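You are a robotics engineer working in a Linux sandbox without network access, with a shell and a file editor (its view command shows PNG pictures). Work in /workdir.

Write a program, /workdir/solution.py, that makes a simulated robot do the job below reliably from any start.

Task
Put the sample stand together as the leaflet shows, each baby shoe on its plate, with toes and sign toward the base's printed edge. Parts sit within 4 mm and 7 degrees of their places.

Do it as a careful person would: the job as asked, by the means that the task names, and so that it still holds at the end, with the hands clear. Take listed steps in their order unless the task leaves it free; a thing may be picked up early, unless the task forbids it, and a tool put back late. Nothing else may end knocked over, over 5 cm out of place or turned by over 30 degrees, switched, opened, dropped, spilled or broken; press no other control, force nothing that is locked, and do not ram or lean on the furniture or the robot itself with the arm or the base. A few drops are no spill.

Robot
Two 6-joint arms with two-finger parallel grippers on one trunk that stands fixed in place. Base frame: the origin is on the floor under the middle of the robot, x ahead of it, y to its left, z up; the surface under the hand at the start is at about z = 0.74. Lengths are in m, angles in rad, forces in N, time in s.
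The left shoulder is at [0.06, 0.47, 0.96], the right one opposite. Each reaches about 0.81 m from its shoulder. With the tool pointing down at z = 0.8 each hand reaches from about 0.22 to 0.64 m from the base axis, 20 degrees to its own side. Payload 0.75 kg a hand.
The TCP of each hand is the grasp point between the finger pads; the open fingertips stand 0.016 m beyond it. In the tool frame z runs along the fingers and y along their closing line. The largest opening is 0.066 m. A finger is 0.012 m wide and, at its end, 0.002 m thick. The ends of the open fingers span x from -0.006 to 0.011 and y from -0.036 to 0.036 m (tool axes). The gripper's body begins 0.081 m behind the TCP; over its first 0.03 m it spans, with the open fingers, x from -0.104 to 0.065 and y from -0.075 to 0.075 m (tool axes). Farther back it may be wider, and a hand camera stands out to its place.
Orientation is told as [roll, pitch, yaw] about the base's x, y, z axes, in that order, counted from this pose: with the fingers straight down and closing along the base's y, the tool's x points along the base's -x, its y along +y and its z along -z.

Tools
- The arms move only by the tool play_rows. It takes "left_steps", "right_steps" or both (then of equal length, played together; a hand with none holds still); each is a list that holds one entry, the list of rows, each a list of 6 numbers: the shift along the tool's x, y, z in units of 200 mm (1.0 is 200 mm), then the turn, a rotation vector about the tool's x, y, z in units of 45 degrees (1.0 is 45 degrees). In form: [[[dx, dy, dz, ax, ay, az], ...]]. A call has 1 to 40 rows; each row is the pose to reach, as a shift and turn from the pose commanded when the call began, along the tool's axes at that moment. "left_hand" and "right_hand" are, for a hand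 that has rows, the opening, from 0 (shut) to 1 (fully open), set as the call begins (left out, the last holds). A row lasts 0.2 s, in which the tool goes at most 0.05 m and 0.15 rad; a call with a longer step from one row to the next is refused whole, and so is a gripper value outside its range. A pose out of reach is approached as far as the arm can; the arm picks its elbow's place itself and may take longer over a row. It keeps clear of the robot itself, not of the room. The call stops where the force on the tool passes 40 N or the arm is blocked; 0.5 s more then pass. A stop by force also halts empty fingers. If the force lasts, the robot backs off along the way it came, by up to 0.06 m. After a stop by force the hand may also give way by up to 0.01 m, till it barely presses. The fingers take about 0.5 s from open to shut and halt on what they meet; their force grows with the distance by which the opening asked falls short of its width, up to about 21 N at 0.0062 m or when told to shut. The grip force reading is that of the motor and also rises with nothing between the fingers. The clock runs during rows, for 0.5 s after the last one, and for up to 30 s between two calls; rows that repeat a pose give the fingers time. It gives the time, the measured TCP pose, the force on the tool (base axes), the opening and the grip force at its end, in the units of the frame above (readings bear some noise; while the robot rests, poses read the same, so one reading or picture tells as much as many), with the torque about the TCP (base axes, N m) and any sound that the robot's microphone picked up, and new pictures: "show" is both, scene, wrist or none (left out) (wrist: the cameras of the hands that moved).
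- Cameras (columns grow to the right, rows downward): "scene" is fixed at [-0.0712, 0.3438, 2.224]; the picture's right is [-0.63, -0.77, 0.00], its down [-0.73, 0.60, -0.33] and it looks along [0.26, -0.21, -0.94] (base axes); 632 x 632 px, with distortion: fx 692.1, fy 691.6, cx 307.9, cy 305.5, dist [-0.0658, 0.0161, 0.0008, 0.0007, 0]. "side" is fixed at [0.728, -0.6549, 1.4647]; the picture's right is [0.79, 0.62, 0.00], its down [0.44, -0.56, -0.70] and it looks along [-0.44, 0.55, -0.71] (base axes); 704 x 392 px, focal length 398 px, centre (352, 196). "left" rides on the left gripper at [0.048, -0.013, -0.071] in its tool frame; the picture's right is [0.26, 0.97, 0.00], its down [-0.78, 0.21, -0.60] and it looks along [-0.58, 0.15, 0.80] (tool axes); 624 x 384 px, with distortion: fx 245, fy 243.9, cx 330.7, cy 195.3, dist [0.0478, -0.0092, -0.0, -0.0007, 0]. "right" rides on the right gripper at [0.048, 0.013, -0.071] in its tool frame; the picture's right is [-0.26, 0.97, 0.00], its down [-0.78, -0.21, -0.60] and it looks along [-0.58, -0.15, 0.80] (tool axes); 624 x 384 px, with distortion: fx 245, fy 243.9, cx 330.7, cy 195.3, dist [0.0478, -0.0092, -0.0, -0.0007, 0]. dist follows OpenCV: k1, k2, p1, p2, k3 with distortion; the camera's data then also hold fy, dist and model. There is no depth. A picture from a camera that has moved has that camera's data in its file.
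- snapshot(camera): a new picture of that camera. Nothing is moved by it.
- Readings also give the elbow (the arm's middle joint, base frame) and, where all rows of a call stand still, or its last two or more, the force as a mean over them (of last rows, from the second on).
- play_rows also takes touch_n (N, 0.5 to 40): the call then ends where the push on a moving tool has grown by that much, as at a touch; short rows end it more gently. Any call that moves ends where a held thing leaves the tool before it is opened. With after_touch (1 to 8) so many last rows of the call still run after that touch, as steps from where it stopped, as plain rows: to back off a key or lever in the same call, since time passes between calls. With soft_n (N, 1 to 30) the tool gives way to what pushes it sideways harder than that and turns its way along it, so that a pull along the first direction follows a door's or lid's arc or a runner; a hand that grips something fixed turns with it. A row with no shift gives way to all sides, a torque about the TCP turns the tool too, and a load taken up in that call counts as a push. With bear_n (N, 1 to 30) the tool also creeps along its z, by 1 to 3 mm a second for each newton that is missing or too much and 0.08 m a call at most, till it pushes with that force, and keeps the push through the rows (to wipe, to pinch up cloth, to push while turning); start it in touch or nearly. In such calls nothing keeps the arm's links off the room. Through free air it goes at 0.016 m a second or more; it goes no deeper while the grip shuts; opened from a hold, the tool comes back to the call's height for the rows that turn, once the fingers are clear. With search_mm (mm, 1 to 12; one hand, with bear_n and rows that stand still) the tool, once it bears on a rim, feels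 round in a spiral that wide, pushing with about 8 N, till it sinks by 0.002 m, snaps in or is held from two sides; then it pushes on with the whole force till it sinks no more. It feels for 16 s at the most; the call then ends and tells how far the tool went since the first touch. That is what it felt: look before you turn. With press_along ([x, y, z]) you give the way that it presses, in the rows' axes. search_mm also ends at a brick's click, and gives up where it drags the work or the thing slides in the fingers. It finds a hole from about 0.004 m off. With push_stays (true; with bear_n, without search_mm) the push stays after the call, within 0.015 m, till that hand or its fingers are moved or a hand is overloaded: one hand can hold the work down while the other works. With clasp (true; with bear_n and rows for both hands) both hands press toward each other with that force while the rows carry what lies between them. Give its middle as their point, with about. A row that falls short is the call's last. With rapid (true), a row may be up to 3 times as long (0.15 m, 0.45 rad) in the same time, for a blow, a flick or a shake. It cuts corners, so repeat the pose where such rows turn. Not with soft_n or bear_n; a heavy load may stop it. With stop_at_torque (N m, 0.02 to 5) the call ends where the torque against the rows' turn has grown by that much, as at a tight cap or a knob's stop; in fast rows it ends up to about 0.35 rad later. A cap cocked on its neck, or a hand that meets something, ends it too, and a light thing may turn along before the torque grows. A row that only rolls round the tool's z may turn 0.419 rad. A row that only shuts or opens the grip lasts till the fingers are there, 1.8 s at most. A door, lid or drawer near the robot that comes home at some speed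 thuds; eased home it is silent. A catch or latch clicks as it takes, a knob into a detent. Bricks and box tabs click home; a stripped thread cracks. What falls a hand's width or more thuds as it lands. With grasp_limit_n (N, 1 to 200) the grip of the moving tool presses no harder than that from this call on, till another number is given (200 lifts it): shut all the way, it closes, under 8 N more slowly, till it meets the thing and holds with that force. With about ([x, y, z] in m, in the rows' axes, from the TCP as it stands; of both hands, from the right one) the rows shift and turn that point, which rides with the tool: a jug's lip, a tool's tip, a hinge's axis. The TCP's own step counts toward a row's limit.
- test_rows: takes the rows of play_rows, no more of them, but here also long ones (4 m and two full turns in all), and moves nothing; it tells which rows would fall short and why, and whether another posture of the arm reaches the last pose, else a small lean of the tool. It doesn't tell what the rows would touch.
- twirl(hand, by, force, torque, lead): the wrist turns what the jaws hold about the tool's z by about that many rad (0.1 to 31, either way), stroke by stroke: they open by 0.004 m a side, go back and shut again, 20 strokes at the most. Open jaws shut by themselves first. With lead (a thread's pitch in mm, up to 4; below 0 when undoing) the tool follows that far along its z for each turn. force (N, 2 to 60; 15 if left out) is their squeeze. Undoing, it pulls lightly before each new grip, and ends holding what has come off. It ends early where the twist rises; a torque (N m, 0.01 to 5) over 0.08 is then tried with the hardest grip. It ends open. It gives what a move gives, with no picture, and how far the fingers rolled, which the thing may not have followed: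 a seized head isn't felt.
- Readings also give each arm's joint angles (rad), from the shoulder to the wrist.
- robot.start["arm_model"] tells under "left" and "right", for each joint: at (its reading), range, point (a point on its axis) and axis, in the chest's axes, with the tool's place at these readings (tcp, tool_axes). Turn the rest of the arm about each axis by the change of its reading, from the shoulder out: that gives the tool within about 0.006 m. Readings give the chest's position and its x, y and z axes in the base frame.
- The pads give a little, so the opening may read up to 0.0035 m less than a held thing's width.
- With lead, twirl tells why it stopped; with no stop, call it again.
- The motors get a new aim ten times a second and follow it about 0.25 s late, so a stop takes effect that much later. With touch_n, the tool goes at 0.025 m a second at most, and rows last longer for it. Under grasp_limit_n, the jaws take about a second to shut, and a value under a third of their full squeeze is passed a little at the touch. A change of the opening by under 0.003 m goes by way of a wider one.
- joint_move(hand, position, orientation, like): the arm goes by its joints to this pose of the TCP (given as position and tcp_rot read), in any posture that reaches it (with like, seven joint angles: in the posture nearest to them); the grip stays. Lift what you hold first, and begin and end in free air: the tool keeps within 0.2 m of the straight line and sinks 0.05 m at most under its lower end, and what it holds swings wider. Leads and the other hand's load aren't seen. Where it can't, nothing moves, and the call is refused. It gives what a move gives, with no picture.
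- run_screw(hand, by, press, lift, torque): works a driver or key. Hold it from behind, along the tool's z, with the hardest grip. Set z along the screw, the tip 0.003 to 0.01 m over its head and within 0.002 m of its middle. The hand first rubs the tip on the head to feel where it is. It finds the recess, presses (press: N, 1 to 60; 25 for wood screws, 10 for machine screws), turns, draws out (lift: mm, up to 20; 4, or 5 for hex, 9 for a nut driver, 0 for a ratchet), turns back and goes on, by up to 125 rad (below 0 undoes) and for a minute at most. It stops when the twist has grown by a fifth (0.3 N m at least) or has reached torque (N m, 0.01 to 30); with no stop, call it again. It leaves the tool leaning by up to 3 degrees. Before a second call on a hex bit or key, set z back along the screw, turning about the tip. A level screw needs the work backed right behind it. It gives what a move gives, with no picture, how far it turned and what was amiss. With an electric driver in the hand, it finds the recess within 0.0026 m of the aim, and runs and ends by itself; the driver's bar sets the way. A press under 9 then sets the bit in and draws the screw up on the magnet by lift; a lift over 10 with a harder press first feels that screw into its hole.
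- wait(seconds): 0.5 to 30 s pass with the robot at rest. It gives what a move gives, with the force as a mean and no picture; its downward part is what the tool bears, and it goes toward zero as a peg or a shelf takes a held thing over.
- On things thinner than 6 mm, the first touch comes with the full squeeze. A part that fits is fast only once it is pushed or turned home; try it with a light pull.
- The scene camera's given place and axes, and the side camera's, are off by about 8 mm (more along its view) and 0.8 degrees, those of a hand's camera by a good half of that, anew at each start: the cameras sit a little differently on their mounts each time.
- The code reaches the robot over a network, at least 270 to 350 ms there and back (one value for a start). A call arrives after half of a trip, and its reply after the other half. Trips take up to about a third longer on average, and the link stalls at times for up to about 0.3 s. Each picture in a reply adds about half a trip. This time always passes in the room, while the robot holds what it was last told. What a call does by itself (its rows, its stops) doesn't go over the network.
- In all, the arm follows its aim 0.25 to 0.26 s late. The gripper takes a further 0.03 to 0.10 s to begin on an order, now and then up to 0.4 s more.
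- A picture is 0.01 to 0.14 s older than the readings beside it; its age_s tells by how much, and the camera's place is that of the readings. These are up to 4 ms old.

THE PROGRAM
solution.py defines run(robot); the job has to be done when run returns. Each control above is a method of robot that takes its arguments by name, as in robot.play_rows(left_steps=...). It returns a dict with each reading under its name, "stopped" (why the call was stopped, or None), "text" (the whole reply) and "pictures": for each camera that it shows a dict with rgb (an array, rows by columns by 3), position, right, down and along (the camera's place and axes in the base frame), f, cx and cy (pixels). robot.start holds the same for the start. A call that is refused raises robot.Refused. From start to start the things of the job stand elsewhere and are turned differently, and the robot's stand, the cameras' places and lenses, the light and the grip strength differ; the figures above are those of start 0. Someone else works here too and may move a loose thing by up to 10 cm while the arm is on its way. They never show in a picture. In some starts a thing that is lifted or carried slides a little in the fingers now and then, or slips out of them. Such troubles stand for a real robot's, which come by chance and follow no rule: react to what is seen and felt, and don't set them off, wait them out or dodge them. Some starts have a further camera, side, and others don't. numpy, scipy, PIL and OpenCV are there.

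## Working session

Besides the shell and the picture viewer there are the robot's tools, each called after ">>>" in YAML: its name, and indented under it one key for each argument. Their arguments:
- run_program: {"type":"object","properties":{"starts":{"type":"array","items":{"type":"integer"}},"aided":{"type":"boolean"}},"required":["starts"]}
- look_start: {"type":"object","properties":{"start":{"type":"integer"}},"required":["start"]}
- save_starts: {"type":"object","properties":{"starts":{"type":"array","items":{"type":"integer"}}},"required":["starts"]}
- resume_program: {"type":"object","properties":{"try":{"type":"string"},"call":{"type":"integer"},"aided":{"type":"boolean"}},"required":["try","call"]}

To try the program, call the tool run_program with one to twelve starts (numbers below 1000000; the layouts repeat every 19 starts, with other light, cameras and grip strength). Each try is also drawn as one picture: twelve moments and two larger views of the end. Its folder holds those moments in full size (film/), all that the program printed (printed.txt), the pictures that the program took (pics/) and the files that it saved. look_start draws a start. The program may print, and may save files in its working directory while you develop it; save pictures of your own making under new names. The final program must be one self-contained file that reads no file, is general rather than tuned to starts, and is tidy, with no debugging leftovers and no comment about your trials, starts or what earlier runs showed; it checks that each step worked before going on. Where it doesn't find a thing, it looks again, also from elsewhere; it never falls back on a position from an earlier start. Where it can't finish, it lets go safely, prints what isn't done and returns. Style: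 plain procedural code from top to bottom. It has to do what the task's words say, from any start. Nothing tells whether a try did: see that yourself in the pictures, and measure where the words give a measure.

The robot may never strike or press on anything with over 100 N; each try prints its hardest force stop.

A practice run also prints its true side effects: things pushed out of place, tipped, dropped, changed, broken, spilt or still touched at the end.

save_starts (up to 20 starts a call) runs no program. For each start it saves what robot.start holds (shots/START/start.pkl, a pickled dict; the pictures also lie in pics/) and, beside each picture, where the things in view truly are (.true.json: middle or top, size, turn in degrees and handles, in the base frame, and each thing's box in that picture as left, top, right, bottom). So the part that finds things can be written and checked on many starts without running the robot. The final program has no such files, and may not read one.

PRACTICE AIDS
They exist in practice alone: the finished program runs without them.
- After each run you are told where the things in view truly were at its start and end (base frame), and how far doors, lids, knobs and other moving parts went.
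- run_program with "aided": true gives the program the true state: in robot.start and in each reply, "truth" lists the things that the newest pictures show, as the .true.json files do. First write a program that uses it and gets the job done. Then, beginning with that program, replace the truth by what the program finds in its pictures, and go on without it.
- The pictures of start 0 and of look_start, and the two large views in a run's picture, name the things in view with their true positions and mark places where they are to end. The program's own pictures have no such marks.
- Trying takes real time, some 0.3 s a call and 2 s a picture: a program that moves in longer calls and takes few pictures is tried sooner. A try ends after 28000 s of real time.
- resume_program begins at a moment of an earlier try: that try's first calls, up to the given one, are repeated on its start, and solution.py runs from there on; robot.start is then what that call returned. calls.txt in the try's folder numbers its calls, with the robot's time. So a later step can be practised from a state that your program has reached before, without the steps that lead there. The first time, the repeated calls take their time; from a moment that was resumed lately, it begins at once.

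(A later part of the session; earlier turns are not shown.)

```bash
cd /workdir; cat src/i_plan.py dev.py trace.py sm.py
```

```text
# ---------------------------------------------------------------- what goes where

PLATE_POSTS = {"low plate": "short post", "middle plate": "medium post", "high plate": "long post"}
SHOE_PLATES = {"yellow shoe": "low plate", "pink shoe": "middle plate", "blue shoe": "high plate"}
STEPS = [list(POST_LENGTH), ["sign post"], list(PLATE_POSTS), list(SHOE_PLATES), ["sign"]]


def seat_of(name):
    """The thing that a part is placed against when the stand is done, and the part's pose in it."""
    base, to_print = WORLD.things["base"], turn(Z, np.pi)
    if name in HOLES:
        return base, shift(*HOLES[name], HOLE_FLOOR)
    if name in PLATE_POSTS:
        post = PLATE_POSTS[name]
        return base, shift(*HOLES[post], HOLE_FLOOR + POST_LENGTH[post] - SOCKET_DEPTH) @ to_print
    if name == "sign":
        post = WORLD.things["sign post"]
        return post, shift(z=SLOT_FLOOR) @ (np.eye(4) if relative(post, base)[0, 0] > 0 else to_print)
    return WORLD.things[SHOE_PLATES[name]], shift(y=0.001, z=PLATE_TOP)


def symmetries(kind):
    if kind in POST_LENGTH:
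        spins = turn(Z, np.arange(4) * np.pi / 2)
        return np.vstack([spins, spins @ shift(z=POST_LENGTH[kind]) @ turn(X, np.pi)])
    return turn(Z, np.arange(2 if kind == "sign post" else 1) * np.pi)


def goals_of(name):
    host, seat = seat_of(name)
    return where(host) @ seat @ symmetries(WORLD.things[name].kind)


# ---------------------------------------------------------------- grips

PINCH = np.array([0.003, 0, 0.008])
PITCHES = np.radians([*range(-70, 71, 10), *range(90, 271, 20)])
SLANT_PITCHES = np.radians([-30, -10, 10, 25, 40, 45, 50, 55, 60, 65, 70])
LIFT, HOVER = 0.04, 0.05


def slants(swings, rolls):
    return [(a * s, b * r) for a in swings for b in rolls for s in {1, -1 if a else 1} for r in {1, -1 if b else 1}]


def grip_spots(kind):
    """The opening to come with, and rows of point, heading, width, cost and slants (swing and roll, degrees)."""
    across, square, any_way = np.pi / 2, [(0, 0)], slants((0, 15, 30, 45), (0,))
    if kind in POST_LENGTH:
        return 0.036, [((0, 0, POST_LENGTH[kind] - down), heading, POST, cost, ways) for heading in (0, across)
                       for down, cost, ways in ((0.016, 0, square), (0.005, 1.0, any_way))]
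    if kind == "sign post":
        return 0.036, [((0, 0, z), heading, POST, cost, ways) for heading in (0, across)
                       for z, cost, ways in ((0.1, 0, square), (0.135, 0.15, any_way), (0.168, 0.5, square))]
    if kind == "plate":
        return OPENING, [((0, -0.012, 0.0165), across, 0.051, 0, slants((0, 10), (0, 8))),
                         ((0, -0.026, 0.0165), across, 0.05, 0.3, slants((0, 15), (0, 8))),
                         ((0, -0.046, 0.0185), across, 0.05, 1.0, slants((0, 15, 30), (0, 11)))]
    if kind == "sign":
        return 0.03, [((x, 0, 0.052), 0, 0.005, (x / 0.06) ** 2, slants((0, 8, 16), (0, 7, 14)) if abs(x) > 0.03 else square)
                      for x in (-0.062, -0.04, -0.02, 0, 0.02, 0.04, 0.062)]
    return OPENING, [((0, -0.026, 0.032), across, 0.044, 0, slants((0, 15), (0, 12))),
                     ((0, -0.04, 0.032), across, 0.043, 0.3, slants((0, 25), (0, 12))),
                     ((0, 0.032, 0.017), across, 0.054, 1.5, square)]


def hand_gaps(shape, hands, width):
    """For hand poses in a shape's frame: the gap from each of the hand's balls to the shape."""
    balls = hand_balls(width)
    centres = apply(hands, balls[:, :3])
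    return np.min([(centres @ p[:, :3].T + p[:, 3]).max(-1) for p in shape.planes], 0) - balls[:, 3]


def backed_off(hands, distance):
    return hands @ shift(z=-distance)


def stand_off(shape, hands, opening):
    """How far back along its fingers a hand is well clear of the shape."""
    distances = np.arange(0.04, 0.131, 0.015)
    clear = np.array([hand_gaps(shape, backed_off(hands, d), opening).min(-1) > 0.016 for d in distances])
    return np.where(clear.any(0), distances[clear.argmax(0)], np.inf)


def make_grips(kind):
    """Poses of the hand in a part's frame: to come at, and once it holds.

    A slanted grip only serves to bring an awkward part to a better spot, except on the sign,
    which the fingers turn square.
    """
    shape, (opening, spots), rows = SHAPES[kind], grip_spots(kind), []
    for point, heading, width, cost, ways in spots:
        for (swing, roll), flip in [(way, flip) for way in np.radians(ways) for flip in (0, np.pi)]:
            slanted = bool(swing or roll)
            pitches = SLANT_PITCHES if slanted else PITCHES
            spot, lean = shift(*point) @ turn(Z, heading + flip), turn(Y, -pitches) @ TOOL_DOWN @ shift(*-PINCH)
            hands = spot @ turn(Z, swing) @ turn(X, roll) @ lean
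            held, rough = (spot @ lean, False) if kind == "sign" else (hands, slanted)
            shut = hand_gaps(shape, held, width + 0.008 * rough)
            fits = (shut.min(-1) > -0.0025) & (shut[:, -len(BODY_BALLS):].min(-1) > 0.004)
            fits &= np.min([hand_gaps(shape, backed_off(hands, d), opening).min(-1) for d in (0, 0.02, 0.04)], 0) > 0.001
            backs = stand_off(shape, hands, opening)
            # The camera has to see a post's foot, so there the hand should lean to the camera's side.
            blind = np.minimum(pitches - 0.35, 0) / 0.6 if "post" in kind else np.minimum(pitches, 0) / 1.5
            costs = cost + np.minimum(blind**2, 3) + 0.3 * np.minimum(np.abs(pitches - 0.3), 1.5) ** 2
            slant = slanted + 2 * abs(swing) + 5 * abs(roll)
            rows += [(hands[k], held[k], width, costs[k], slant, rough, backs[k]) for k in np.flatnonzero(fits & (backs < 1))]
    if kind in POST_LENGTH:
        over = symmetries(kind)[-1]
        rows += [(over @ hand, over @ held, *rest) for hand, held, *rest in rows]
    hand, held, width, cost, slant, rough, back = map(np.array, zip(*rows))
    return Bag(hand=hand, held=held, width=width, cost=cost, slant=slant, rough=rough, back=back,
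               index=np.arange(len(rows)), opening=opening)


def some_grips(grips, chosen):
    return Bag(**{key: value if key == "opening" else value[chosen] for key, value in vars(grips).items()})


# ---------------------------------------------------------------- planning carries


def grip_costs(arm, places, grips, blocks, lift=LIFT, least=0.003, coming=False):
    """For each place of a part and each grip: how awkward it is for the arm to come, hold and lift."""
    hands = places[:, None] @ (grips.hand if coming else grips.held)
    cost = np.full(hands.shape[:2], np.inf)
    near = joint_room(solve(arm.side, hands)) > 0.012
    hands, back = hands[near], np.broadcast_to(grips.back, near.shape)[near]
    q = solve(arm.side, np.array([hands, backed_off(hands, back / 2), backed_off(hands, back), shift(z=lift) @ hands]))
    room = np.where(np.abs(q - q[0]).max((0, 2), initial=0) < 1, joint_room(q).min(0), -1)
    gaps = np.where(room > 0, 0.06, -1)
    if blocks and (room > 0).any():
        gaps[room > 0] = clearance(*robot_balls(arm.side, q[:, room > 0], grips.opening), blocks).min(0)
    awkward = 2 * np.maximum(1 - room / 0.33, 0) ** 2 + 2 * np.maximum(1 - gaps / 0.016, 0) ** 2
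    cost[near] = np.where(gaps > least, awkward, np.inf)
    return cost


def table_places(part, blocks):
    """Free poses for a part, upright, among the spots where things stood at first."""
    dice, count = np.random.default_rng(part.troubles), 2500
    hull = ConvexHull(WORLD.table_spots).equations
    spots = dice.uniform(WORLD.table_spots.min(0), WORLD.table_spots.max(0), (count, 2))
    places, balls = shift(*spots.T, TABLE) @ turn(Z, dice.uniform(-np.pi, np.pi, count)), skin(part.shape)
    free = clearance(apply(places, balls[:, :3]), balls[:, 3], blocks, table=False) > 0.018
    free &= (spots @ hull[:, :2].T + hull[:, 2]).max(1) < 0.01
    far = np.linalg.norm(spots - (0.3, 0.45 if middle(part)[1] > 0.2 else 0.0), axis=1) + dice.uniform(0, 0.3, count)
    return places[free][np.argsort(far[free])[:140]]


def air_places(part):
    dice, count = np.random.default_rng(part.troubles), 600
    spots = dice.uniform((0.3, -0.15, 0.93), (0.48, 0.1, 1.08), (count, 3))
    tilts = Rotation.from_rotvec(dice.normal(0, 1, (count, 3)) * dice.choice([0.25, 1.2], (count, 1))).as_matrix()
    return pose(tilts, spots) @ turn(Z, dice.uniform(-np.pi, np.pi, count))


def sharing_costs(grips, air):
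    """For a hand's grip and the other hand's: how awkward it is to pass the part from one to the other."""
    fingers = [(3, side * (grips.opening * 500 + y), z, r) for side in (-1, 1)
               for y, z, r in ((2, 10, 7), (6, -4, 11), (12, -25, 17), (18, -60, 27))]
    balls = np.vstack([np.array(fingers) / 1000, BODY_BALLS])
    centres = apply(grips.held, balls[:, :3])
    gaps = np.array([ball_gaps(c, balls[:, 3], centres, balls[:, 3]) for c in centres])
    both = np.full(gaps.shape, np.inf)
    for left, right in zip(*air):
        both = np.minimum(both, left[:, None] + right)
    costs = 4 + 3 * np.maximum(1 - gaps / 0.025, 0) + grips.cost / 2
    return np.where((gaps > 0.008) & (grips.slant == 0), costs, np.inf) + np.array([both, both.T])


def passing_place(part, giver, grips, aloft, blocks):
    """The best of these poses in the air for passing a part from the first grip to the second."""
    costs = sum(grip_costs(arm, aloft, some_grips(grips, [k]), blocks, 0, 0.025)[:, 0]
                for k, arm in enumerate((giver, other_arm(giver))))
    balls = skin(part.shape)
    costs[clearance(apply(aloft, balls[:, :3]), balls[:, 3], blocks) < 0.035] = np.inf
    return aloft[np.argmin(costs - aloft[:, 2, 2] / 2 + 3 * aloft[:, 2, 3])] if costs.min() < np.inf else None


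def holder_of(part):
    return part.parent if part.parent and part.parent.side else None


def next_step(part, goals):
    """The first step of the cheapest way to bring a part to one of these poses.

    The step is "pick" (with grip), or with the part in hand "seat" (at the goal with this
    index), "put" (at a place on the table) or "pass" (at a place, to the other hand's grip).
    It is None if there is no way.
    """
    grips, blocks, arms = WORLD.grips[part.kind], obstacles(part), list(WORLD.arms.values())
    holder = holder_of(part)
    if holder:
        grips = some_grips(grips, np.r_[part.grip.index, np.flatnonzero(grips.slant == 0)])
        grips.held[0] = inverse(part.local)
        start = np.full((2, len(grips.cost)), np.inf)
        start[SIDES.index(holder.side), 0] = 0
    else:
        start = np.array([grip_costs(arm, where(part)[None], grips, blocks, coming=True)[0] for arm in arms])
        start += grips.cost + grips.slant + part.shunned
        chosen = np.union1d(np.flatnonzero(grips.slant == 0), np.argsort(start)[:, :25])
        grips, start = some_grips(grips, chosen), start[:, chosen]
    seat = np.array([grip_costs(arm, goals, grips, blocks, HOVER) for arm in arms]) + np.where(grips.rough, np.inf, grips.cost)
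    options = [seat.min(1)]
    if (start + options[0]).min() > (5 if holder else 3.5) and start.min() < np.inf:
        places, aloft = table_places(part, blocks) if part.kind != "sign" else goals[:0], air_places(part)
        put = np.array([grip_costs(arm, places, grips, blocks) for arm in arms]) + grips.cost / 2
        shared = sharing_costs(grips, [grip_costs(arm, aloft, grips, None, 0) for arm in arms])
        for _ in range(3):
            rest = np.min(options, 0)
            onward = (put + (rest + grips.slant)[:, None]).min((0, 2), initial=np.inf)
            by_table = put + onward[:, None] + 2 + (part.kind == "sign post") + part.puts
            by_hand = shared + rest[::-1, None]
            options = [options[0], by_table.min(1, initial=np.inf), by_hand.min(2)]
    total = start + np.array(options)
    way, side, index = np.unravel_index(total.argmin(), total.shape)
    step = Bag(what=("seat", "put", "pass")[way] if holder else "pick", arm=arms[side], cost=total.min())
    if step.cost == np.inf:
        step.what = None
    elif step.what == "pick":
        step.grip = some_grips(grips, index)
    elif step.what == "seat":
        step.index = seat[side, :, 0].argmin()
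    elif step.what == "put":
        step.place = places[by_table[side, :, 0].argmin()]
    else:
        for taken in np.argsort(by_hand[side, 0])[:12]:
            step.grip, step.place = some_grips(grips, taken), passing_place(part, holder, some_grips(grips, [0, taken]), aloft, blocks)
            if step.place is not None and by_hand[side, 0, taken] < np.inf:
                return step
        step.what = None
    return step


def easiest(names):
    """Of the parts that a step leaves free in their order, the one to do next, and its first step."""
    things = WORLD.things
    pairs = [(name, names[0] if name in PLATE_POSTS else name) for name in names]
    best = None
    for rank, (name, role) in enumerate(pairs):
        step = next_step(things[name], goals_of(role))
        worth = step.cost + 0.7 * rank * (name in SHOE_PLATES)
        if best is None or worth < best[0]:
            best = worth, name, role, step
        if worth < 1.5:
            break
    _, name, role, step = best
    # The plates are all alike: whichever is easiest goes on the lowest free post.
    things[name], things[role] = things[role], things[name]
    things[name].name, things[role].name = name, role
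    return things[role], step
import pickle,glob,time,sys,os,resource
np.set_printoptions(precision=1,suppress=True,linewidth=170)
NM={'stand base':'base','shoe plate':'plate','purple sign':'sign','sign block':'block','post rack':'rack','yellow baby shoe':'yellow shoe','pink baby shoe':'pink shoe','light blue baby shoe':'blue shoe'}
U=np.array([57.3,57.3,57.3,1e3,1e3,1e3])
def tpose(t):
    n=NM.get(t['name'],t['name']); s=SHAPES[n]; c=(s.low+s.high)/2
    P=pose(position=t['centre'])@turn(Z,np.radians(t['yaw']))@pose(position=-c)
    if P[2,3]<.747: P[2,3]=.746 if n=='sign' else .745 if P[2,3]>.743 else .74
    return n,P
def overlay(view,fits,sc=2):
    im=cv2.resize((255*(view.rgb/255.)**.7).astype(np.uint8),None,fx=sc,fy=sc,interpolation=cv2.INTER_CUBIC)
    for f in fits:
        if f is None: continue
        for u,w in zip(f.lines.pixels,f.worth):
            cv2.circle(im,tuple(int(x) for x in np.round(((u+.5)*sc-.5)*16)),14,(0,255,0) if w>.4 else (0,80,255) if w>.12 else (255,0,0),-1,cv2.LINE_AA,4)
    return im
def truth_of(th,T):
    c=middle(th); tt=[t for t in T if th.kind==NM.get(t['name'],t['name']) and 'size' in t]
    if not tt: return None
    t=min(tt,key=lambda t:np.linalg.norm(t['centre']-c)); R=where(th); yaw=np.degrees(np.arctan2(R[1,0],R[0,0]))
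    m=90 if th.kind in POST_LENGTH else 180 if th.kind in('sign post','rack','block') else 360
    return (c-t['centre'])*1e3,(yaw-t['yaw']+m/2)%m-m/2,t
def tap(robot):
    """log all replies"""
    WORLD.log=[]; WORLD.truth={}
    def keep(r):
        for t in r.get('truth',[]):
            if 'size' in t: WORLD.truth[t['name'],tuple(t['centre'])]=t
    keep(robot.start)
    R=Bag(start=robot.start,Refused=robot.Refused)
    def wrap(n):
        def f(**k):
            r=getattr(robot,n)(**k); keep(r)
            WORLD.log.append((n,k,{**r,'pictures':{c:{**p,'rgb':None} for c,p in r.get('pictures',{}).items()}}))
            for c,p in r.get('pictures',{}).items(): cv2.imwrite(f'st/{len(WORLD.log):03d}{c}.png',p['rgb'][...,::-1])
            return r
        return f
    for n in('play_rows','snapshot','joint_move','wait'): setattr(R,n,wrap(n))
    return R
def aid_init():
    k=0
    for t in WORLD.truth.values():
        n,P=tpose(t); key=n
        if n=='plate': k+=1; key=f'plate {k}'
        th=add_thing(key,n); relocate(th,None,P,spread((.002,.002,.02),(.003,.003,.0003))); th.known=True
    WORLD.unknown=[]
SHOT=[0]
def shot(view,tag):
    SHOT[0]+=1; cv2.imwrite(f'o{SHOT[0]:02d}_{tag}.png',overlay(view,[t.fit for t in WORLD.things.values() if getattr(t,'seen',None) is not None])[::-1,::-1,::-1])
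import sys,traceback,functools
_run=run; LOG=open('trace.txt','w')
def say(*a): print(*a,file=LOG,flush=True)
_print=print
def print(*a,**k):
    _print(*a,**k)
    if 'file' not in k: say('!!',*a)
def last_truth():
    T={}
    for n,k,r in WORLD.log[-3:] or []:
        for name in {t['name'] for t in r.get('truth',[])}: T[name]=[t for t in r['truth'] if t['name']==name]
    return [t for v in T.values() for t in v]
def err(t):
    e=truth_of(t,last_truth()) if t.known else None
    if not e: return '-'
    b=WORLD.things['base']; eb=truth_of(b,[x for n,k,r in WORLD.log[::-1] for x in r.get('truth',[]) if x['name']=='stand base'][:1]) if b.known and t is not b else None
    d=e[0]-(eb[0] if eb else 0)
    return '('+','.join(f'{v:.0f}' for v in d)+f')y{e[1]:.0f}t{e[2]["tilt"]}'
def brief(v):
    if isinstance(v,Bag): return getattr(v,'name',None) or ('grip '+gdesc(v) if hasattr(v,'held') else getattr(v,'what','.'))
    if isinstance(v,np.ndarray) and v.shape==(4,4): return str(v[:3,3]*1e3)
    return '' if isinstance(v,(dict,list,np.ndarray)) else str(v)
def gdesc(g):
    H=g.held; p=apply(H,PINCH[None])[0]; return f"({p[0]*1e3:.0f},{p[1]*1e3:.0f},{p[2]*1e3:.0f})p{np.degrees(np.arctan2(-H[2,0],-H[2,2])):.0f}s{g.slant:.1f}"
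def traced(n):
    f=globals()[n]
    def g(*a,**k):
        if n!='watch': say(f'#{len(WORLD.log)}',n,*[brief(v) for v in a])
        for v in a[::-1]:
            if isinstance(v,Bag) and hasattr(v,'kind') and n!='find_again': WORLD.focus=v
        if n in('find_again','recover'): dump(n)
        r=f(*a,**k)
        if n=='set_in': say('   seated',SEAT[0])
        if n=='watch' and not a[0].watched: say('!! unwatched')
        if n=='check_stand': say('   final',*[f'{x[:4]} {offset_from_seat(WORLD.things[x])*U}' for x in (*SHOE_PLATES,'sign')])
        if n=='find_again': say('   found',r,f'{a[0].support:.2f}',err(a[0]))
        return r
    globals()[n]=g
for n in('pick','put','pass_over','set_in','find_again','recover','watch','check_stand','clear_hands'): traced(n)
SEAT=[0]; _is=is_seated
def is_seated(p):
    SEAT[0]=offset_from_seat(p)*U; return _is(p)
def dump(tag):
    flat=lambda n:{k:(('@',v.name) if isinstance(v,Bag) and hasattr(v,'at') else vars(v) if k=='grip' else v) for k,v in vars(n).items() if k not in('shape','fit','rays')}
    pickle.dump(dict(nodes=[flat(n) for n in WORLD.nodes],cov=WORLD.cov,unknown=WORLD.unknown,spots=getattr(WORLD,'table_spots',None)),open(f'st/{len(WORLD.log):03d}{tag}.pkl','wb'))
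os.makedirs('st',exist_ok=True)
FITS={}; _track=track
def track(view,thing):
    r=_track(view,thing)
    if r is not None: FITS[view.camera.name,thing.name]=(r,thing.fit)
    else: FITS.pop((view.camera.name,thing.name),None)
    return r
def after_look(views,tag):
    t=getattr(WORLD,'focus',None)
    if t is None: return
    o=f'  #{len(WORLD.log)} {tag} w{views[-1].camera.parent.width*1e3:.1f}'
    fs=lambda x:','.join((lambda r:'-' if not r else f'{"T" if r[0] else "F"}{r[1].support*100:.0f}/{r[1].surprise:.0f}')(FITS.get((v.camera.name,x.name))) for v in views)
    for x in [t]+([seat_of(t.name)[0]] if t.name in sum(ALL,[]) and (holder_of(t) or t.parent) else []): o+=f" | {x.name[:6]} {fs(x)} {err(x)}"
    o+=''.join(f' [{x.name} {fs(x)}]' for x in WORLD.things.values() if x.seen is False and x is not t)
    say(o)
    for v,s in zip(views[::-1],('','w')):
        cv2.imwrite(f'o{len(WORLD.log):03d}{s}.jpg',overlay(v,[f[1] for (c,n),f in FITS.items() if c==v.camera.name])[::-1,::-1,::-1])
ALL=[list(s) for s in STEPS]
_rem,_rec,_conf=remember,recall,confirm
def remember(): return (*_rem(),dict(FITS))
def recall(m): _rec(m); FITS.clear(); FITS.update(m[2])
def confirm(arm,thing,reply=None):
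    was=thing.local
    try: _conf(arm,thing,reply)
    finally:
        m=to_twist(inverse(was)@thing.local)*U; after_look(WORLD.last_views,'conf'+(f' MOVED{m}' if np.abs(m).max()>5 else ''))
_look,_hold,_glide,_find=look,check_hold,glide,find_everything
def look(arm,reply=None,skip=None):
    FITS.clear(); dump('look'); v=_look(arm,reply,skip); WORLD.last_views=v
    if skip is None: after_look(v,'look')
    return v
def check_hold(arm,part,reply=None):
    was=part.local; _hold(arm,part,reply); m=to_twist(inverse(was)@part.local)*U
    after_look(WORLD.last_views,'hold'+(f' MOVED{m}' if np.abs(m).max()>1.5 else ''))
def glide(arm,goals,*a,**k):
    r=_glide(arm,goals,*a,**k); t=getattr(WORLD,'focus',None)
    if k.get('free') is False and t and holder_of(t): say(f'    #{len(WORLD.log)} at',offset_from_seat(t)*U,'miss',(goals[-1][:3,3]-where(arm)[:3,3])*1e3)
    return r
def find_everything():
    try: _find()
    finally:
        o=''
        for th in WORLD.things.values():
            e=truth_of(th,WORLD.truth.values()) if th.known else None
            o+=f"{th.name} "+(f"{getattr(th,'support',0):.2f} " if th.known else 'MISSING ')+(f"{np.linalg.norm(e[0]):.0f}/{e[1]:.0f}; " if e else '; ')
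        say(f'#{len(WORLD.log)} FOUND',o)
def run(robot):
    t0=time.time(); robot=tap(robot)
    try: _run(robot)
    except Exception: say('!!',traceback.format_exc()); _print(traceback.format_exc()[-400:])
    finally:
        say('real',round(time.time()-t0),'cpu',round(time.process_time()),'MB',resource.getrusage(resource.RUSAGE_SELF).ru_maxrss//1024); pickle.dump((robot.start,WORLD.log),open('log.pkl','wb'))
"""summary of runs: python3 sm.py RUN [starts]"""
import pickle,sys,glob,re,numpy as np
np.set_printoptions(precision=0,suppress=True,linewidth=170)
NOM={'short post':[(-100,-25,32.5)],'medium post':[(0,-25,47.5)],'long post':[(100,-25,62.5)],'sign post':[(0,82,96)],'shoe plate':[(-100,-25,58.5),(0,-25,88.5),(100,-25,118.5)],
 'yellow baby shoe':[(-100,-20.5,98.5)],'pink baby shoe':[(0,-20.5,128.5)],'light blue baby shoe':[(100,-20.5,158.5)],'purple sign':[(0,82,210)]}
for run in sorted(glob.glob(f'/workdir/runs/{int(sys.argv[1]):03d}_*'),key=lambda r:int(r.split('start')[-1])):
    s=run.split('start')[-1]
    if sys.argv[2:] and s not in sys.argv[2:]: continue
    L=open(run+'/trace.txt').read().split('\n'); print('=====',s,L[-2]); last=''
    for l in L:
        m=re.match(r' *#(\d+)',l); last=m.group(1) if m else last
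        if 'FOUND' in l:
            bad=[p for p in l.split('FOUND')[1].split(';') if 'MISSING' in p or (re.search(r'(\d+)/(-?\d+)',p) and 'leaflet' not in p and (int(re.search(r'(\d+)/(-?\d+)',p)[1])>14 or abs(int(re.search(r'(\d+)/(-?\d+)',p)[2]))>6))]
            print(l.split('FOUND')[0],'found',';'.join(bad))
        elif l.startswith('!!') or '   found' in l or l.startswith('  File') or 'Error' in l: print(last,l[:150])
        elif re.search(r'^#\d+ (put|pass_over)',l): print(l[:70])
        elif 'MOVED' in l and max(abs(float(x)) for x in re.search(r'MOVED\[(.*?)\]',l)[1].split())>4.5: print(re.sub(r'\s+',' ',l)[:130])
    att={}
    cur=None
    for l in L:
        m=re.match(r'#\d+ set_in \w+ hand (.*) \d',l)
        if m: cur=m[1]
        if ' at [' in l and cur and 'shoe' not in cur:
            v=[float(x) for x in re.search(r'at \[(.*?)\]',l)[1].split()]; att.setdefault(cur,[]).append(np.hypot(v[0],v[1])>4)
    print('  tries',{k:sum(v)//3 for k,v in att.items() if sum(v)>=6})
    try: start,log=pickle.load(open(run+'/log.pkl','rb'))
    except Exception: continue
    T={}
    for n,a,r in log:
        for name in {t['name'] for t in r.get('truth',[])}: T[name]=[t for t in r['truth'] if t['name']==name]
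    if 'stand base' not in T: continue
    B=T['stand base'][0]; y=np.radians(B['yaw']); R=np.array([[np.cos(y),np.sin(y),0],[-np.sin(y),np.cos(y),0],[0,0,1]]); o=''
    for name in NOM:
        for t in T.get(name,[]):
            p=R@(np.array(t['centre'])-B['centre'])*1e3+(0,0,12); d=min((p-n for n in NOM[name]),key=np.linalg.norm)
            m=90 if 'post' in name else 360; dy=(t['yaw']-B['yaw']+(0 if 'sign' in name else 180)+m/2)%m-m/2
            if np.linalg.norm(d)>2.2 or abs(dy)>3 or t['tilt']>1: o+=f" {name} {d} y{dy:.0f} t{t['tilt']};"
    print('  end:',o)
```

```bash
cd /workdir; cat src/j_act.py
```

```text
# ---------------------------------------------------------------- taking hold and letting go

SLIDE = spread((0.004, 0.08, 0.004), (0.005, 0.0002, 0.005))


def confirm(arm, thing, reply=None):
    """Look at a thing that the hand is about to go near; it may have been moved, or misjudged from afar."""
    views = look(arm, reply, skip=thing)
    spins = np.arange(8 if thing.kind == "sign post" else 4 if thing.kind in POST_LENGTH else 1) * np.pi / 8
    if not track_afresh(views, thing, thing.local @ turn(Z, spins), spread((0.01, 0.01, 0.12), (0.005, 0.005, 0.002)), loyalty=0.06):
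        thing.misses = 9
        raise Trouble(f"the {thing.name} isn't seen where it was")


def pinch_in(part):
    """The pose, in a held part, of the spot between the finger pads."""
    return inverse(part.local) @ shift(*PINCH)


def in_fingers(arm, grip):
    return arm.width > grip.width - (0.007 if grip.width > 0.01 else 0.003)


def check_hold(arm, part, reply=None):
    """Look with a part in hand, and take in whether it has slid in the fingers."""
    if not in_fingers(arm, part.grip):
        raise Trouble(f"the {part.name} is no longer in the {arm.name}")
    views = look(arm, reply, skip=part)
    before, was, tight = remember(), relative(part, arm.camera), doubt(part, arm.camera)
    for scale in (1, 3):
        if track_afresh(views, part, [part.local], SLIDE * scale, pinch_in(part)):
            moved = to_twist(inverse(was) @ relative(part, arm.camera))
            noise = tight + 2 * doubt(part, arm.camera) + 1e-8 * np.eye(6)
            if part.sightings > 1 or moved @ np.linalg.solve(noise, moved) > 14:
                return
            break
    recall(before)
    track_all(views, part)


def take_hold(arm, part, grip):
    """Come at a part, looking again on the way, and shut the fingers on it."""
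    goal = lambda back: backed_off(where(part) @ grip.hand, back)
    planned = where(part)

    def as_planned(reply):
        confirm(arm, part, reply)
        distance, angle = apart(planned, where(part))
        return distance < 0.015 and angle < 0.12

    if not as_planned(travel(arm, goal(grip.back + 0.01), grip.opening, show="wrist", rest=3)):
        return False
    if not as_planned(glide(arm, [goal(grip.back)], show="wrist")):
        return False
    arm.near = True
    look(arm, glide(arm, [goal(0.018)], show="wrist"))
    if part.seen is False and not as_planned(None):
        back_away(arm, grip.back)
        return False
    settle(arm, goal(0.018), PINCH, 0.002, 2)
    settle(arm, goal(0), PINCH, 0.0008, 3)
    set_fingers(arm, 0)
    if not in_fingers(arm, grip) or arm.width > grip.width + (0.012 if grip.rough else 0.004 if grip.width > 0.02 else 0.0015):
        part.misses = 9 * (holder_of(part) is None)
        raise Trouble(f"the {arm.name} has missed the {part.name}")
    attach(part, arm)
    part.grip, part.placed = grip, False
    # The fingers bring the part to their middle and, unless the grip is rough, turn it square.
    pinch, slant = pinch_in(part), np.abs(to_twist(inverse(grip.hand) @ grip.held)).max()
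    loosen(part, spread((0.03 + slant, 0.01, 0.04 + slant), (0.0003, 0.003, 0.0003)), pinch)
    if not grip.rough:
        held = grip.held @ shift(*PINCH)
        miss = to_twist(inverse(held) @ pinch)
        soft = 3 if "shoe" in part.kind else 1
        measure((adjoint(inverse(pinch)) @ sensitivity(part, arm))[[0, 2, 4]], miss[[0, 2, 4]], np.multiply((0.012, 0.012, 0.0005), soft))
    return True


def pick(arm, part, grip):
    make_way(arm)
    if take_hold(arm, part, grip):
        up = where(part)[:3, 2] if part.kind == "sign" else Z
        reply = glide(arm, [shift(*up * LIFT) @ where(arm)], 0.004, show="wrist")
        arm.near = False
        if grip.rough:
            pinch = pinch_in(part)
            turned = [part.local @ pose(position=pinch[:3, 3]) @ turn(Z, spin) @ pose(position=-pinch[:3, 3])
                      for spin in np.radians((0, -15, 15, -30, 30))]
            track_afresh(look(arm, reply, skip=part), part, turned, spread((0.06, 0.04, 0.1), 0.001), pinch)
        check_hold(arm, part, reply)


def back_away(arm, distance):
    """Draw the hand back along its fingers, or else straight up."""
    ways = [backed_off(where(arm), distance), shift(z=distance) @ where(arm), shift(z=0.02) @ backed_off(where(arm), 0.02)]
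    rooms = [joint_room(solve(arm.side, straight(where(arm), way, 0.01))).min() for way in ways]
    reply = glide(arm, [ways[np.argmax(np.minimum(rooms, -0.03))]], 0.007, show="wrist")
    arm.near = False
    return reply


def let_go(arm, part, support):
    """Open the fingers and draw back; the part now rests on the support (None is the table)."""
    attach(part, support)
    loosen(part, spread(0.025, (0.0008, 0.0008, 0.002)))
    set_fingers(arm, part.grip.opening)
    return back_away(arm, part.grip.back)


def carry(arm, part, place):
    """Bring the part in hand to a pose."""
    make_way(arm)
    check_hold(arm, part, travel(arm, place @ inverse(part.local), show="wrist", rest=3))


def put(arm, part, place):
    """Stand a part on the table, to take it up again with a better grip."""
    part.puts += 1
    carry(arm, part, shift(z=LIFT) @ place)
    arm.near = True
    check_hold(arm, part, glide(arm, [shift(z=0.008) @ place @ inverse(part.local)], show="wrist"))
    glide(arm, [shift(z=0.005) @ place @ inverse(part.local)])
    glide(arm, [shift(z=-0.002) @ place @ inverse(part.local)], 0.001, free=False)
    reply = let_go(arm, part, None)
    believe(part, None, place, spread((0.002, 0.002, 9), (9, 9, 0.0003)))
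    confirm(arm, part, reply)


def pass_over(giver, part, place, grip):
    """Hold the part out for the other hand, and let go once that has it."""
    carry(giver, part, place)
    taker, first = other_arm(giver), part.grip
    loosen(part, spread(0.004, 0.0005))
    if take_hold(taker, part, grip):
        set_fingers(giver, first.opening)
        back_away(giver, first.back)
        taker.near = False
        park(giver)
        loosen(part, SLIDE / 4, pinch_in(part))
        check_hold(taker, part)


# ---------------------------------------------------------------- setting parts in


def entry_of(name):
    """How a part goes in: tilted, it dips a corner short of the opening and slides on till it catches.

    A post rocks in its hole and goes along with the slide, so the slide has to outrun it.
    """
    diagonals, depth = [(1, 1), (-1, -1), (1, -1), (-1, 1)], BASE_TOP - HOLE_FLOOR
    rock = lambda length: (HOLE - POST) / depth * (length - depth / 2)
    if name in HOLES:
        return Bag(depth=depth, tilt=0.14, dip=0.0016, ways=diagonals, short=0.0016, past=0.0012)
    if name in PLATE_POSTS:
        past = rock(POST_LENGTH[PLATE_POSTS[name]]) + 0.0015
        return Bag(depth=SOCKET_DEPTH, tilt=-0.14, dip=0.0028, ways=diagonals, short=0.0022, past=past)
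    return Bag(depth=SIGN_POST_TOP - SLOT_FLOOR, tilt=0.2, dip=0.001, ways=[(0, 1), (0, -1)], short=0.0015,
               past=rock(SIGN_POST_TOP) + 0.001)


def sight_host(arm, part, host, reply):
    check_hold(arm, part, reply)
    for thing in (host, WORLD.things["base"]):
        if thing.seen is False and thing.misses > 1 and not host.seen:
            thing.misses = 9
            raise Trouble(f"the {thing.name} isn't seen where it was")


def nearest_symmetry(part):
    host, seat = seat_of(part.name)
    return min(symmetries(part.kind), key=lambda symmetry: apart(seat @ symmetry, relative(part, host))[1])


def offset_from_seat(part):
    """The twist from the nearest of a part's proper poses to its pose, in the axes of its seat."""
    host, seat = seat_of(part.name)
    return to_twist(inverse(seat) @ relative(part, host) @ inverse(nearest_symmetry(part)))


def is_seated(part):
    """What sits in a hole or socket can't be off sideways, so there the pictures get more leeway."""
    off = offset_from_seat(part)
    sideways = 0.003 if part.name in SHOE_PLATES or part.name == "sign" else 0.006
    return np.hypot(*off[3:5]) < sideways and abs(off[5]) < 0.0035 and np.linalg.norm(off[:3]) < 0.1


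def take_as_upright(part):
    """A post rights itself in its hole, and the plate with it; both may stay turned a little."""
    base, seat = seat_of(part.name)
    spin = turn(Z, np.clip(offset_from_seat(part)[2], -0.09, 0.09) * (part.kind not in POST_LENGTH))
    relocate(part, base, seat @ spin @ nearest_symmetry(part), spread((0.005, 0.005, 0.02), 0.0003))


def went_in(arm, part, host):
    """Whether the part in hand is down in its seat, and the sign not beside a post that has given way."""
    if part.kind == "sign":
        loosen(host, spread(0.02, 0.0002))
    check_hold(arm, part)
    off = offset_from_seat(part)
    if part.kind == "sign":
        take_as_upright(host)
    return off[5] < 0.005 and (part.kind != "sign" or np.abs(off[3:5]).max() < 0.0028)


def insert(arm, part, symmetry):
    """Work the part in hand into its hole, socket or slot, and push it home."""
    (host, seat), entry = seat_of(part.name), entry_of(part.name)
    mouth = lambda: where(host) @ seat @ shift(z=entry.depth)
    height = lambda: (inverse(mouth()) @ where(part) @ inverse(symmetry))[2, 3]

    def hand_at(way, along, z, tilt=1.0):
        lean = turn(unit(np.cross(Z, (*way, 0))), entry.tilt * tilt)
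        return mouth() @ shift(*np.multiply(way, along), z) @ lean @ symmetry @ inverse(part.local)

    for attempt in range(4):
        q = solve(arm.side, np.array([hand_at(way, 0, 0) for way in entry.ways]))
        gaps = clearance(*robot_balls(arm.side, q, arm.width), obstacles())
        ease = np.minimum(joint_room(q) / 0.15, 1) + np.minimum(gaps / 0.012, 1)
        ease[(attempt + part.troubles) % len(q)] += 0.3
        way, wider = entry.ways[ease.argmax()], 0.0005 * attempt
        short, past, over = -entry.short - wider, entry.past + wider, entry.dip + 0.003
        sight_host(arm, part, host, glide(arm, [hand_at(way, short, over + 0.006)], show="wrist"))
        arm.near = True
        sight_host(arm, part, host, glide(arm, [hand_at(way, short, over)], show="wrist"))
        settle(arm, hand_at(way, short, over), (part.local @ inverse(symmetry))[:3, 3], 0.0005)
        glide(arm, [hand_at(way, short, -0.0015)], 0.001, free=False)
        glide(arm, [hand_at(way, past, -0.003)], 0.0007, free=False)
        glide(arm, [hand_at(way, past - 0.0007, -0.0045)], 0.001, free=False)
        if height() < -0.0015:
            glide(arm, [hand_at(way, past / 3, -0.0065, 0.3), hand_at(way, 0, -0.008, 0)], 0.0015, free=False)
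            for _ in range(6):
                was = height()
                glide(arm, [hand_at(way, 0, max(was - 0.006, -entry.depth - 0.002), 0)], 0.002, free=False)
                if height() > was - 0.001:
                    break
            if went_in(arm, part, host):
                return
        glide(arm, [shift(z=over + 0.004 - height()) @ where(arm)], 0.003)
    raise Trouble(f"the {part.name} doesn't go in")


def lower_shoe(arm, shoe):
    """Set the shoe down on its plate, again if it is seen to have come down off its spot."""
    plate, seat = seat_of(shoe.name)
    hand_at = lambda z: where(plate) @ seat @ shift(z=z) @ inverse(shoe.local)
    sight_host(arm, shoe, plate, glide(arm, [hand_at(0.025)], show="wrist"))
    arm.near = True
    for _ in range(3):
        sight_host(arm, shoe, plate, glide(arm, [hand_at(0.01)], 0.005, show="wrist"))
        settle(arm, hand_at(0.009), shoe.local[:3, 3], 0.0006)
        check_hold(arm, shoe, glide(arm, [hand_at(-0.0012)], 0.0015, free=False, show="wrist"))
        off = offset_from_seat(shoe)
        if np.hypot(*off[3:5]) < 0.0016 and off[5] < 0.0025:
            break


def set_in(arm, part, index):
    """Carry a part to its seat, set it in, let go and check."""
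    (host, seat), symmetry = seat_of(part.name), symmetries(part.kind)[index]
    carry(arm, part, shift(z=HOVER) @ where(host) @ seat @ symmetry)
    watch(arm, part, shift(z=0.015) @ where(host) @ seat @ symmetry, WORLD.things.get(PLATE_POSTS.get(part.name), host))
    sight_host(arm, part, host, None)
    if part.name in SHOE_PLATES:
        lower_shoe(arm, part)
    else:
        insert(arm, part, symmetry)
    look(arm, let_go(arm, part, host))
    if not part.seen:
        look_over(arm, part, 1, (0.12, 0.22))
    if not part.seen:
        confirm(arm, part)
    part.placed = is_seated(part)
    if not part.placed:
        raise Trouble(f"the {part.name} isn't in its place")
    if host.kind == "base":
        take_as_upright(part)


# ---------------------------------------------------------------- the job


def recover(part):
    """After a trouble: get the hands free, and learn what has become of the part."""
    part.troubles += 1
    for arm in WORLD.arms.values():
        if not arm.in_step:
            get_in_step(arm)
        holds = holder_of(part) is arm
        if holds and not in_fingers(arm, part.grip):
            attach(part, None)
            part.known, holds = False, False
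        if holds and arm.near:
            glide(arm, [shift(z=0.03) @ where(arm)], 0.004)
        elif arm.near:
            set_fingers(arm, max(min(arm.width + 0.02, OPENING), WORLD.grips[part.kind].opening))
            back_away(arm, 0.06)
        arm.near = False


def update_lost(part):
    """Find the part again if it is lost, and any other loose thing that has gone from its spot."""
    for thing in WORLD.things.values():
        loose = thing.parent is None and thing.kind not in ("leaflet", "block")
        if thing is part and not thing.known or loose and thing.known and thing.misses > 3:
            if not find_again(thing, fallen=not thing.known) and thing is part:
                raise Defeat(f"the {part.name} can't be found")
            thing.misses = 0
        elif thing is part and thing.misses > 3 and not holder_of(thing):
            attach(thing, None)
            thing.known = False
            return update_lost(part)


def bring_home(part, step):
    """Carry a part to its place, in as many steps as that takes."""
    for _ in range(16):
        try:
            update_lost(part)
            step = step or next_step(part, goals_of(part.name))
            if step.what == "pick":
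                pick(step.arm, part, step.grip)
            elif step.what == "put":
                put(step.arm, part, step.place)
            elif step.what == "pass":
                pass_over(step.arm, part, step.place, step.grip)
            elif step.what == "seat":
                set_in(step.arm, part, step.index)
            else:
                raise Trouble(f"no way is seen to bring the {part.name} to its place")
        except Trouble as trouble:
            print(f"{part.name}: {trouble}")
            if step and step.what == "pick" and not holder_of(part) and part.misses < 4:
                part.shunned = part.shunned + 1.5 * (np.abs(WORLD.grips[part.kind].hand - step.grip.hand).max((1, 2)) < 0.2)
            recover(part)
        if part.placed:
            return
        step = None
    raise Defeat(f"the {part.name} won't come to its place")


def not_done():
    return [name for names in STEPS for name in names if name not in WORLD.things or not WORLD.things[name].placed]


def assemble():
    for names in STEPS:
        while todo := [name for name in names if name in not_done()]:
            bring_home(*easiest(todo))


def check_stand():
    """Look the stand over with both hands, and mark the shoes and the sign if they are out of place."""
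    parts = [WORLD.things[name] for name in (*SHOE_PLATES, "sign")]
    points, views, seen = np.vstack([edge_points(part, 25) for part in parts]), [], set()
    for part in parts:
        loosen(part, spread(0.01, 0.001))
    for arm in WORLD.arms.values():
        make_way(arm)
        for _ in range(2):
            views += look_at(arm, points, (0.2, 0.3), views, subjects=parts)
            seen |= {part for part in parts if part.seen}
    for part in parts:
        if part not in seen and part.misses:
            arm = min(WORLD.arms.values(), key=lambda arm: np.linalg.norm(SHOULDER[arm.side] - middle(part)))
            make_way(arm)
            found = track_afresh(look_over(arm, part, 1, (0.14, 0.24)), part, [part.local], spread(0.06, 0.005))
            part.misses = 0 if found else 9
        part.placed = part.misses < 9 and is_seated(part)


def clear_hands():
    """Put down what is still held, and draw the arms back."""
    for part in [thing for thing in WORLD.things.values() if holder_of(thing)]:
        recover(part)
        if arm := holder_of(part):
            blocks = obstacles(part)
            places = table_places(part, blocks)
            grip = Bag(held=inverse(part.local)[None], back=part.grip.back, opening=part.grip.opening)
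            put(arm, part, places[grip_costs(arm, places, grip, blocks).argmin()])
    for arm in WORLD.arms.values():
        park(arm)


def run(robot):
    try:
        get_ready(robot)
        WORLD.grips = {kind: make_grips(kind) for kind in (*HOLES, "plate", *SHOE_PLATES, "sign")}
        find_everything()
        for _ in range(3):
            assemble()
            check_stand()
            if not not_done():
                break
    except (Trouble, Defeat, robot.Refused) as reason:
        print(f"stopped: {reason}")
    try:
        clear_hands()
    except (Trouble, robot.Refused) as reason:
        print(f"the hands may not be clear: {reason}")
    print("not in place: " + ", ".join(not_done()) if not_done() else "the stand is put together")
```

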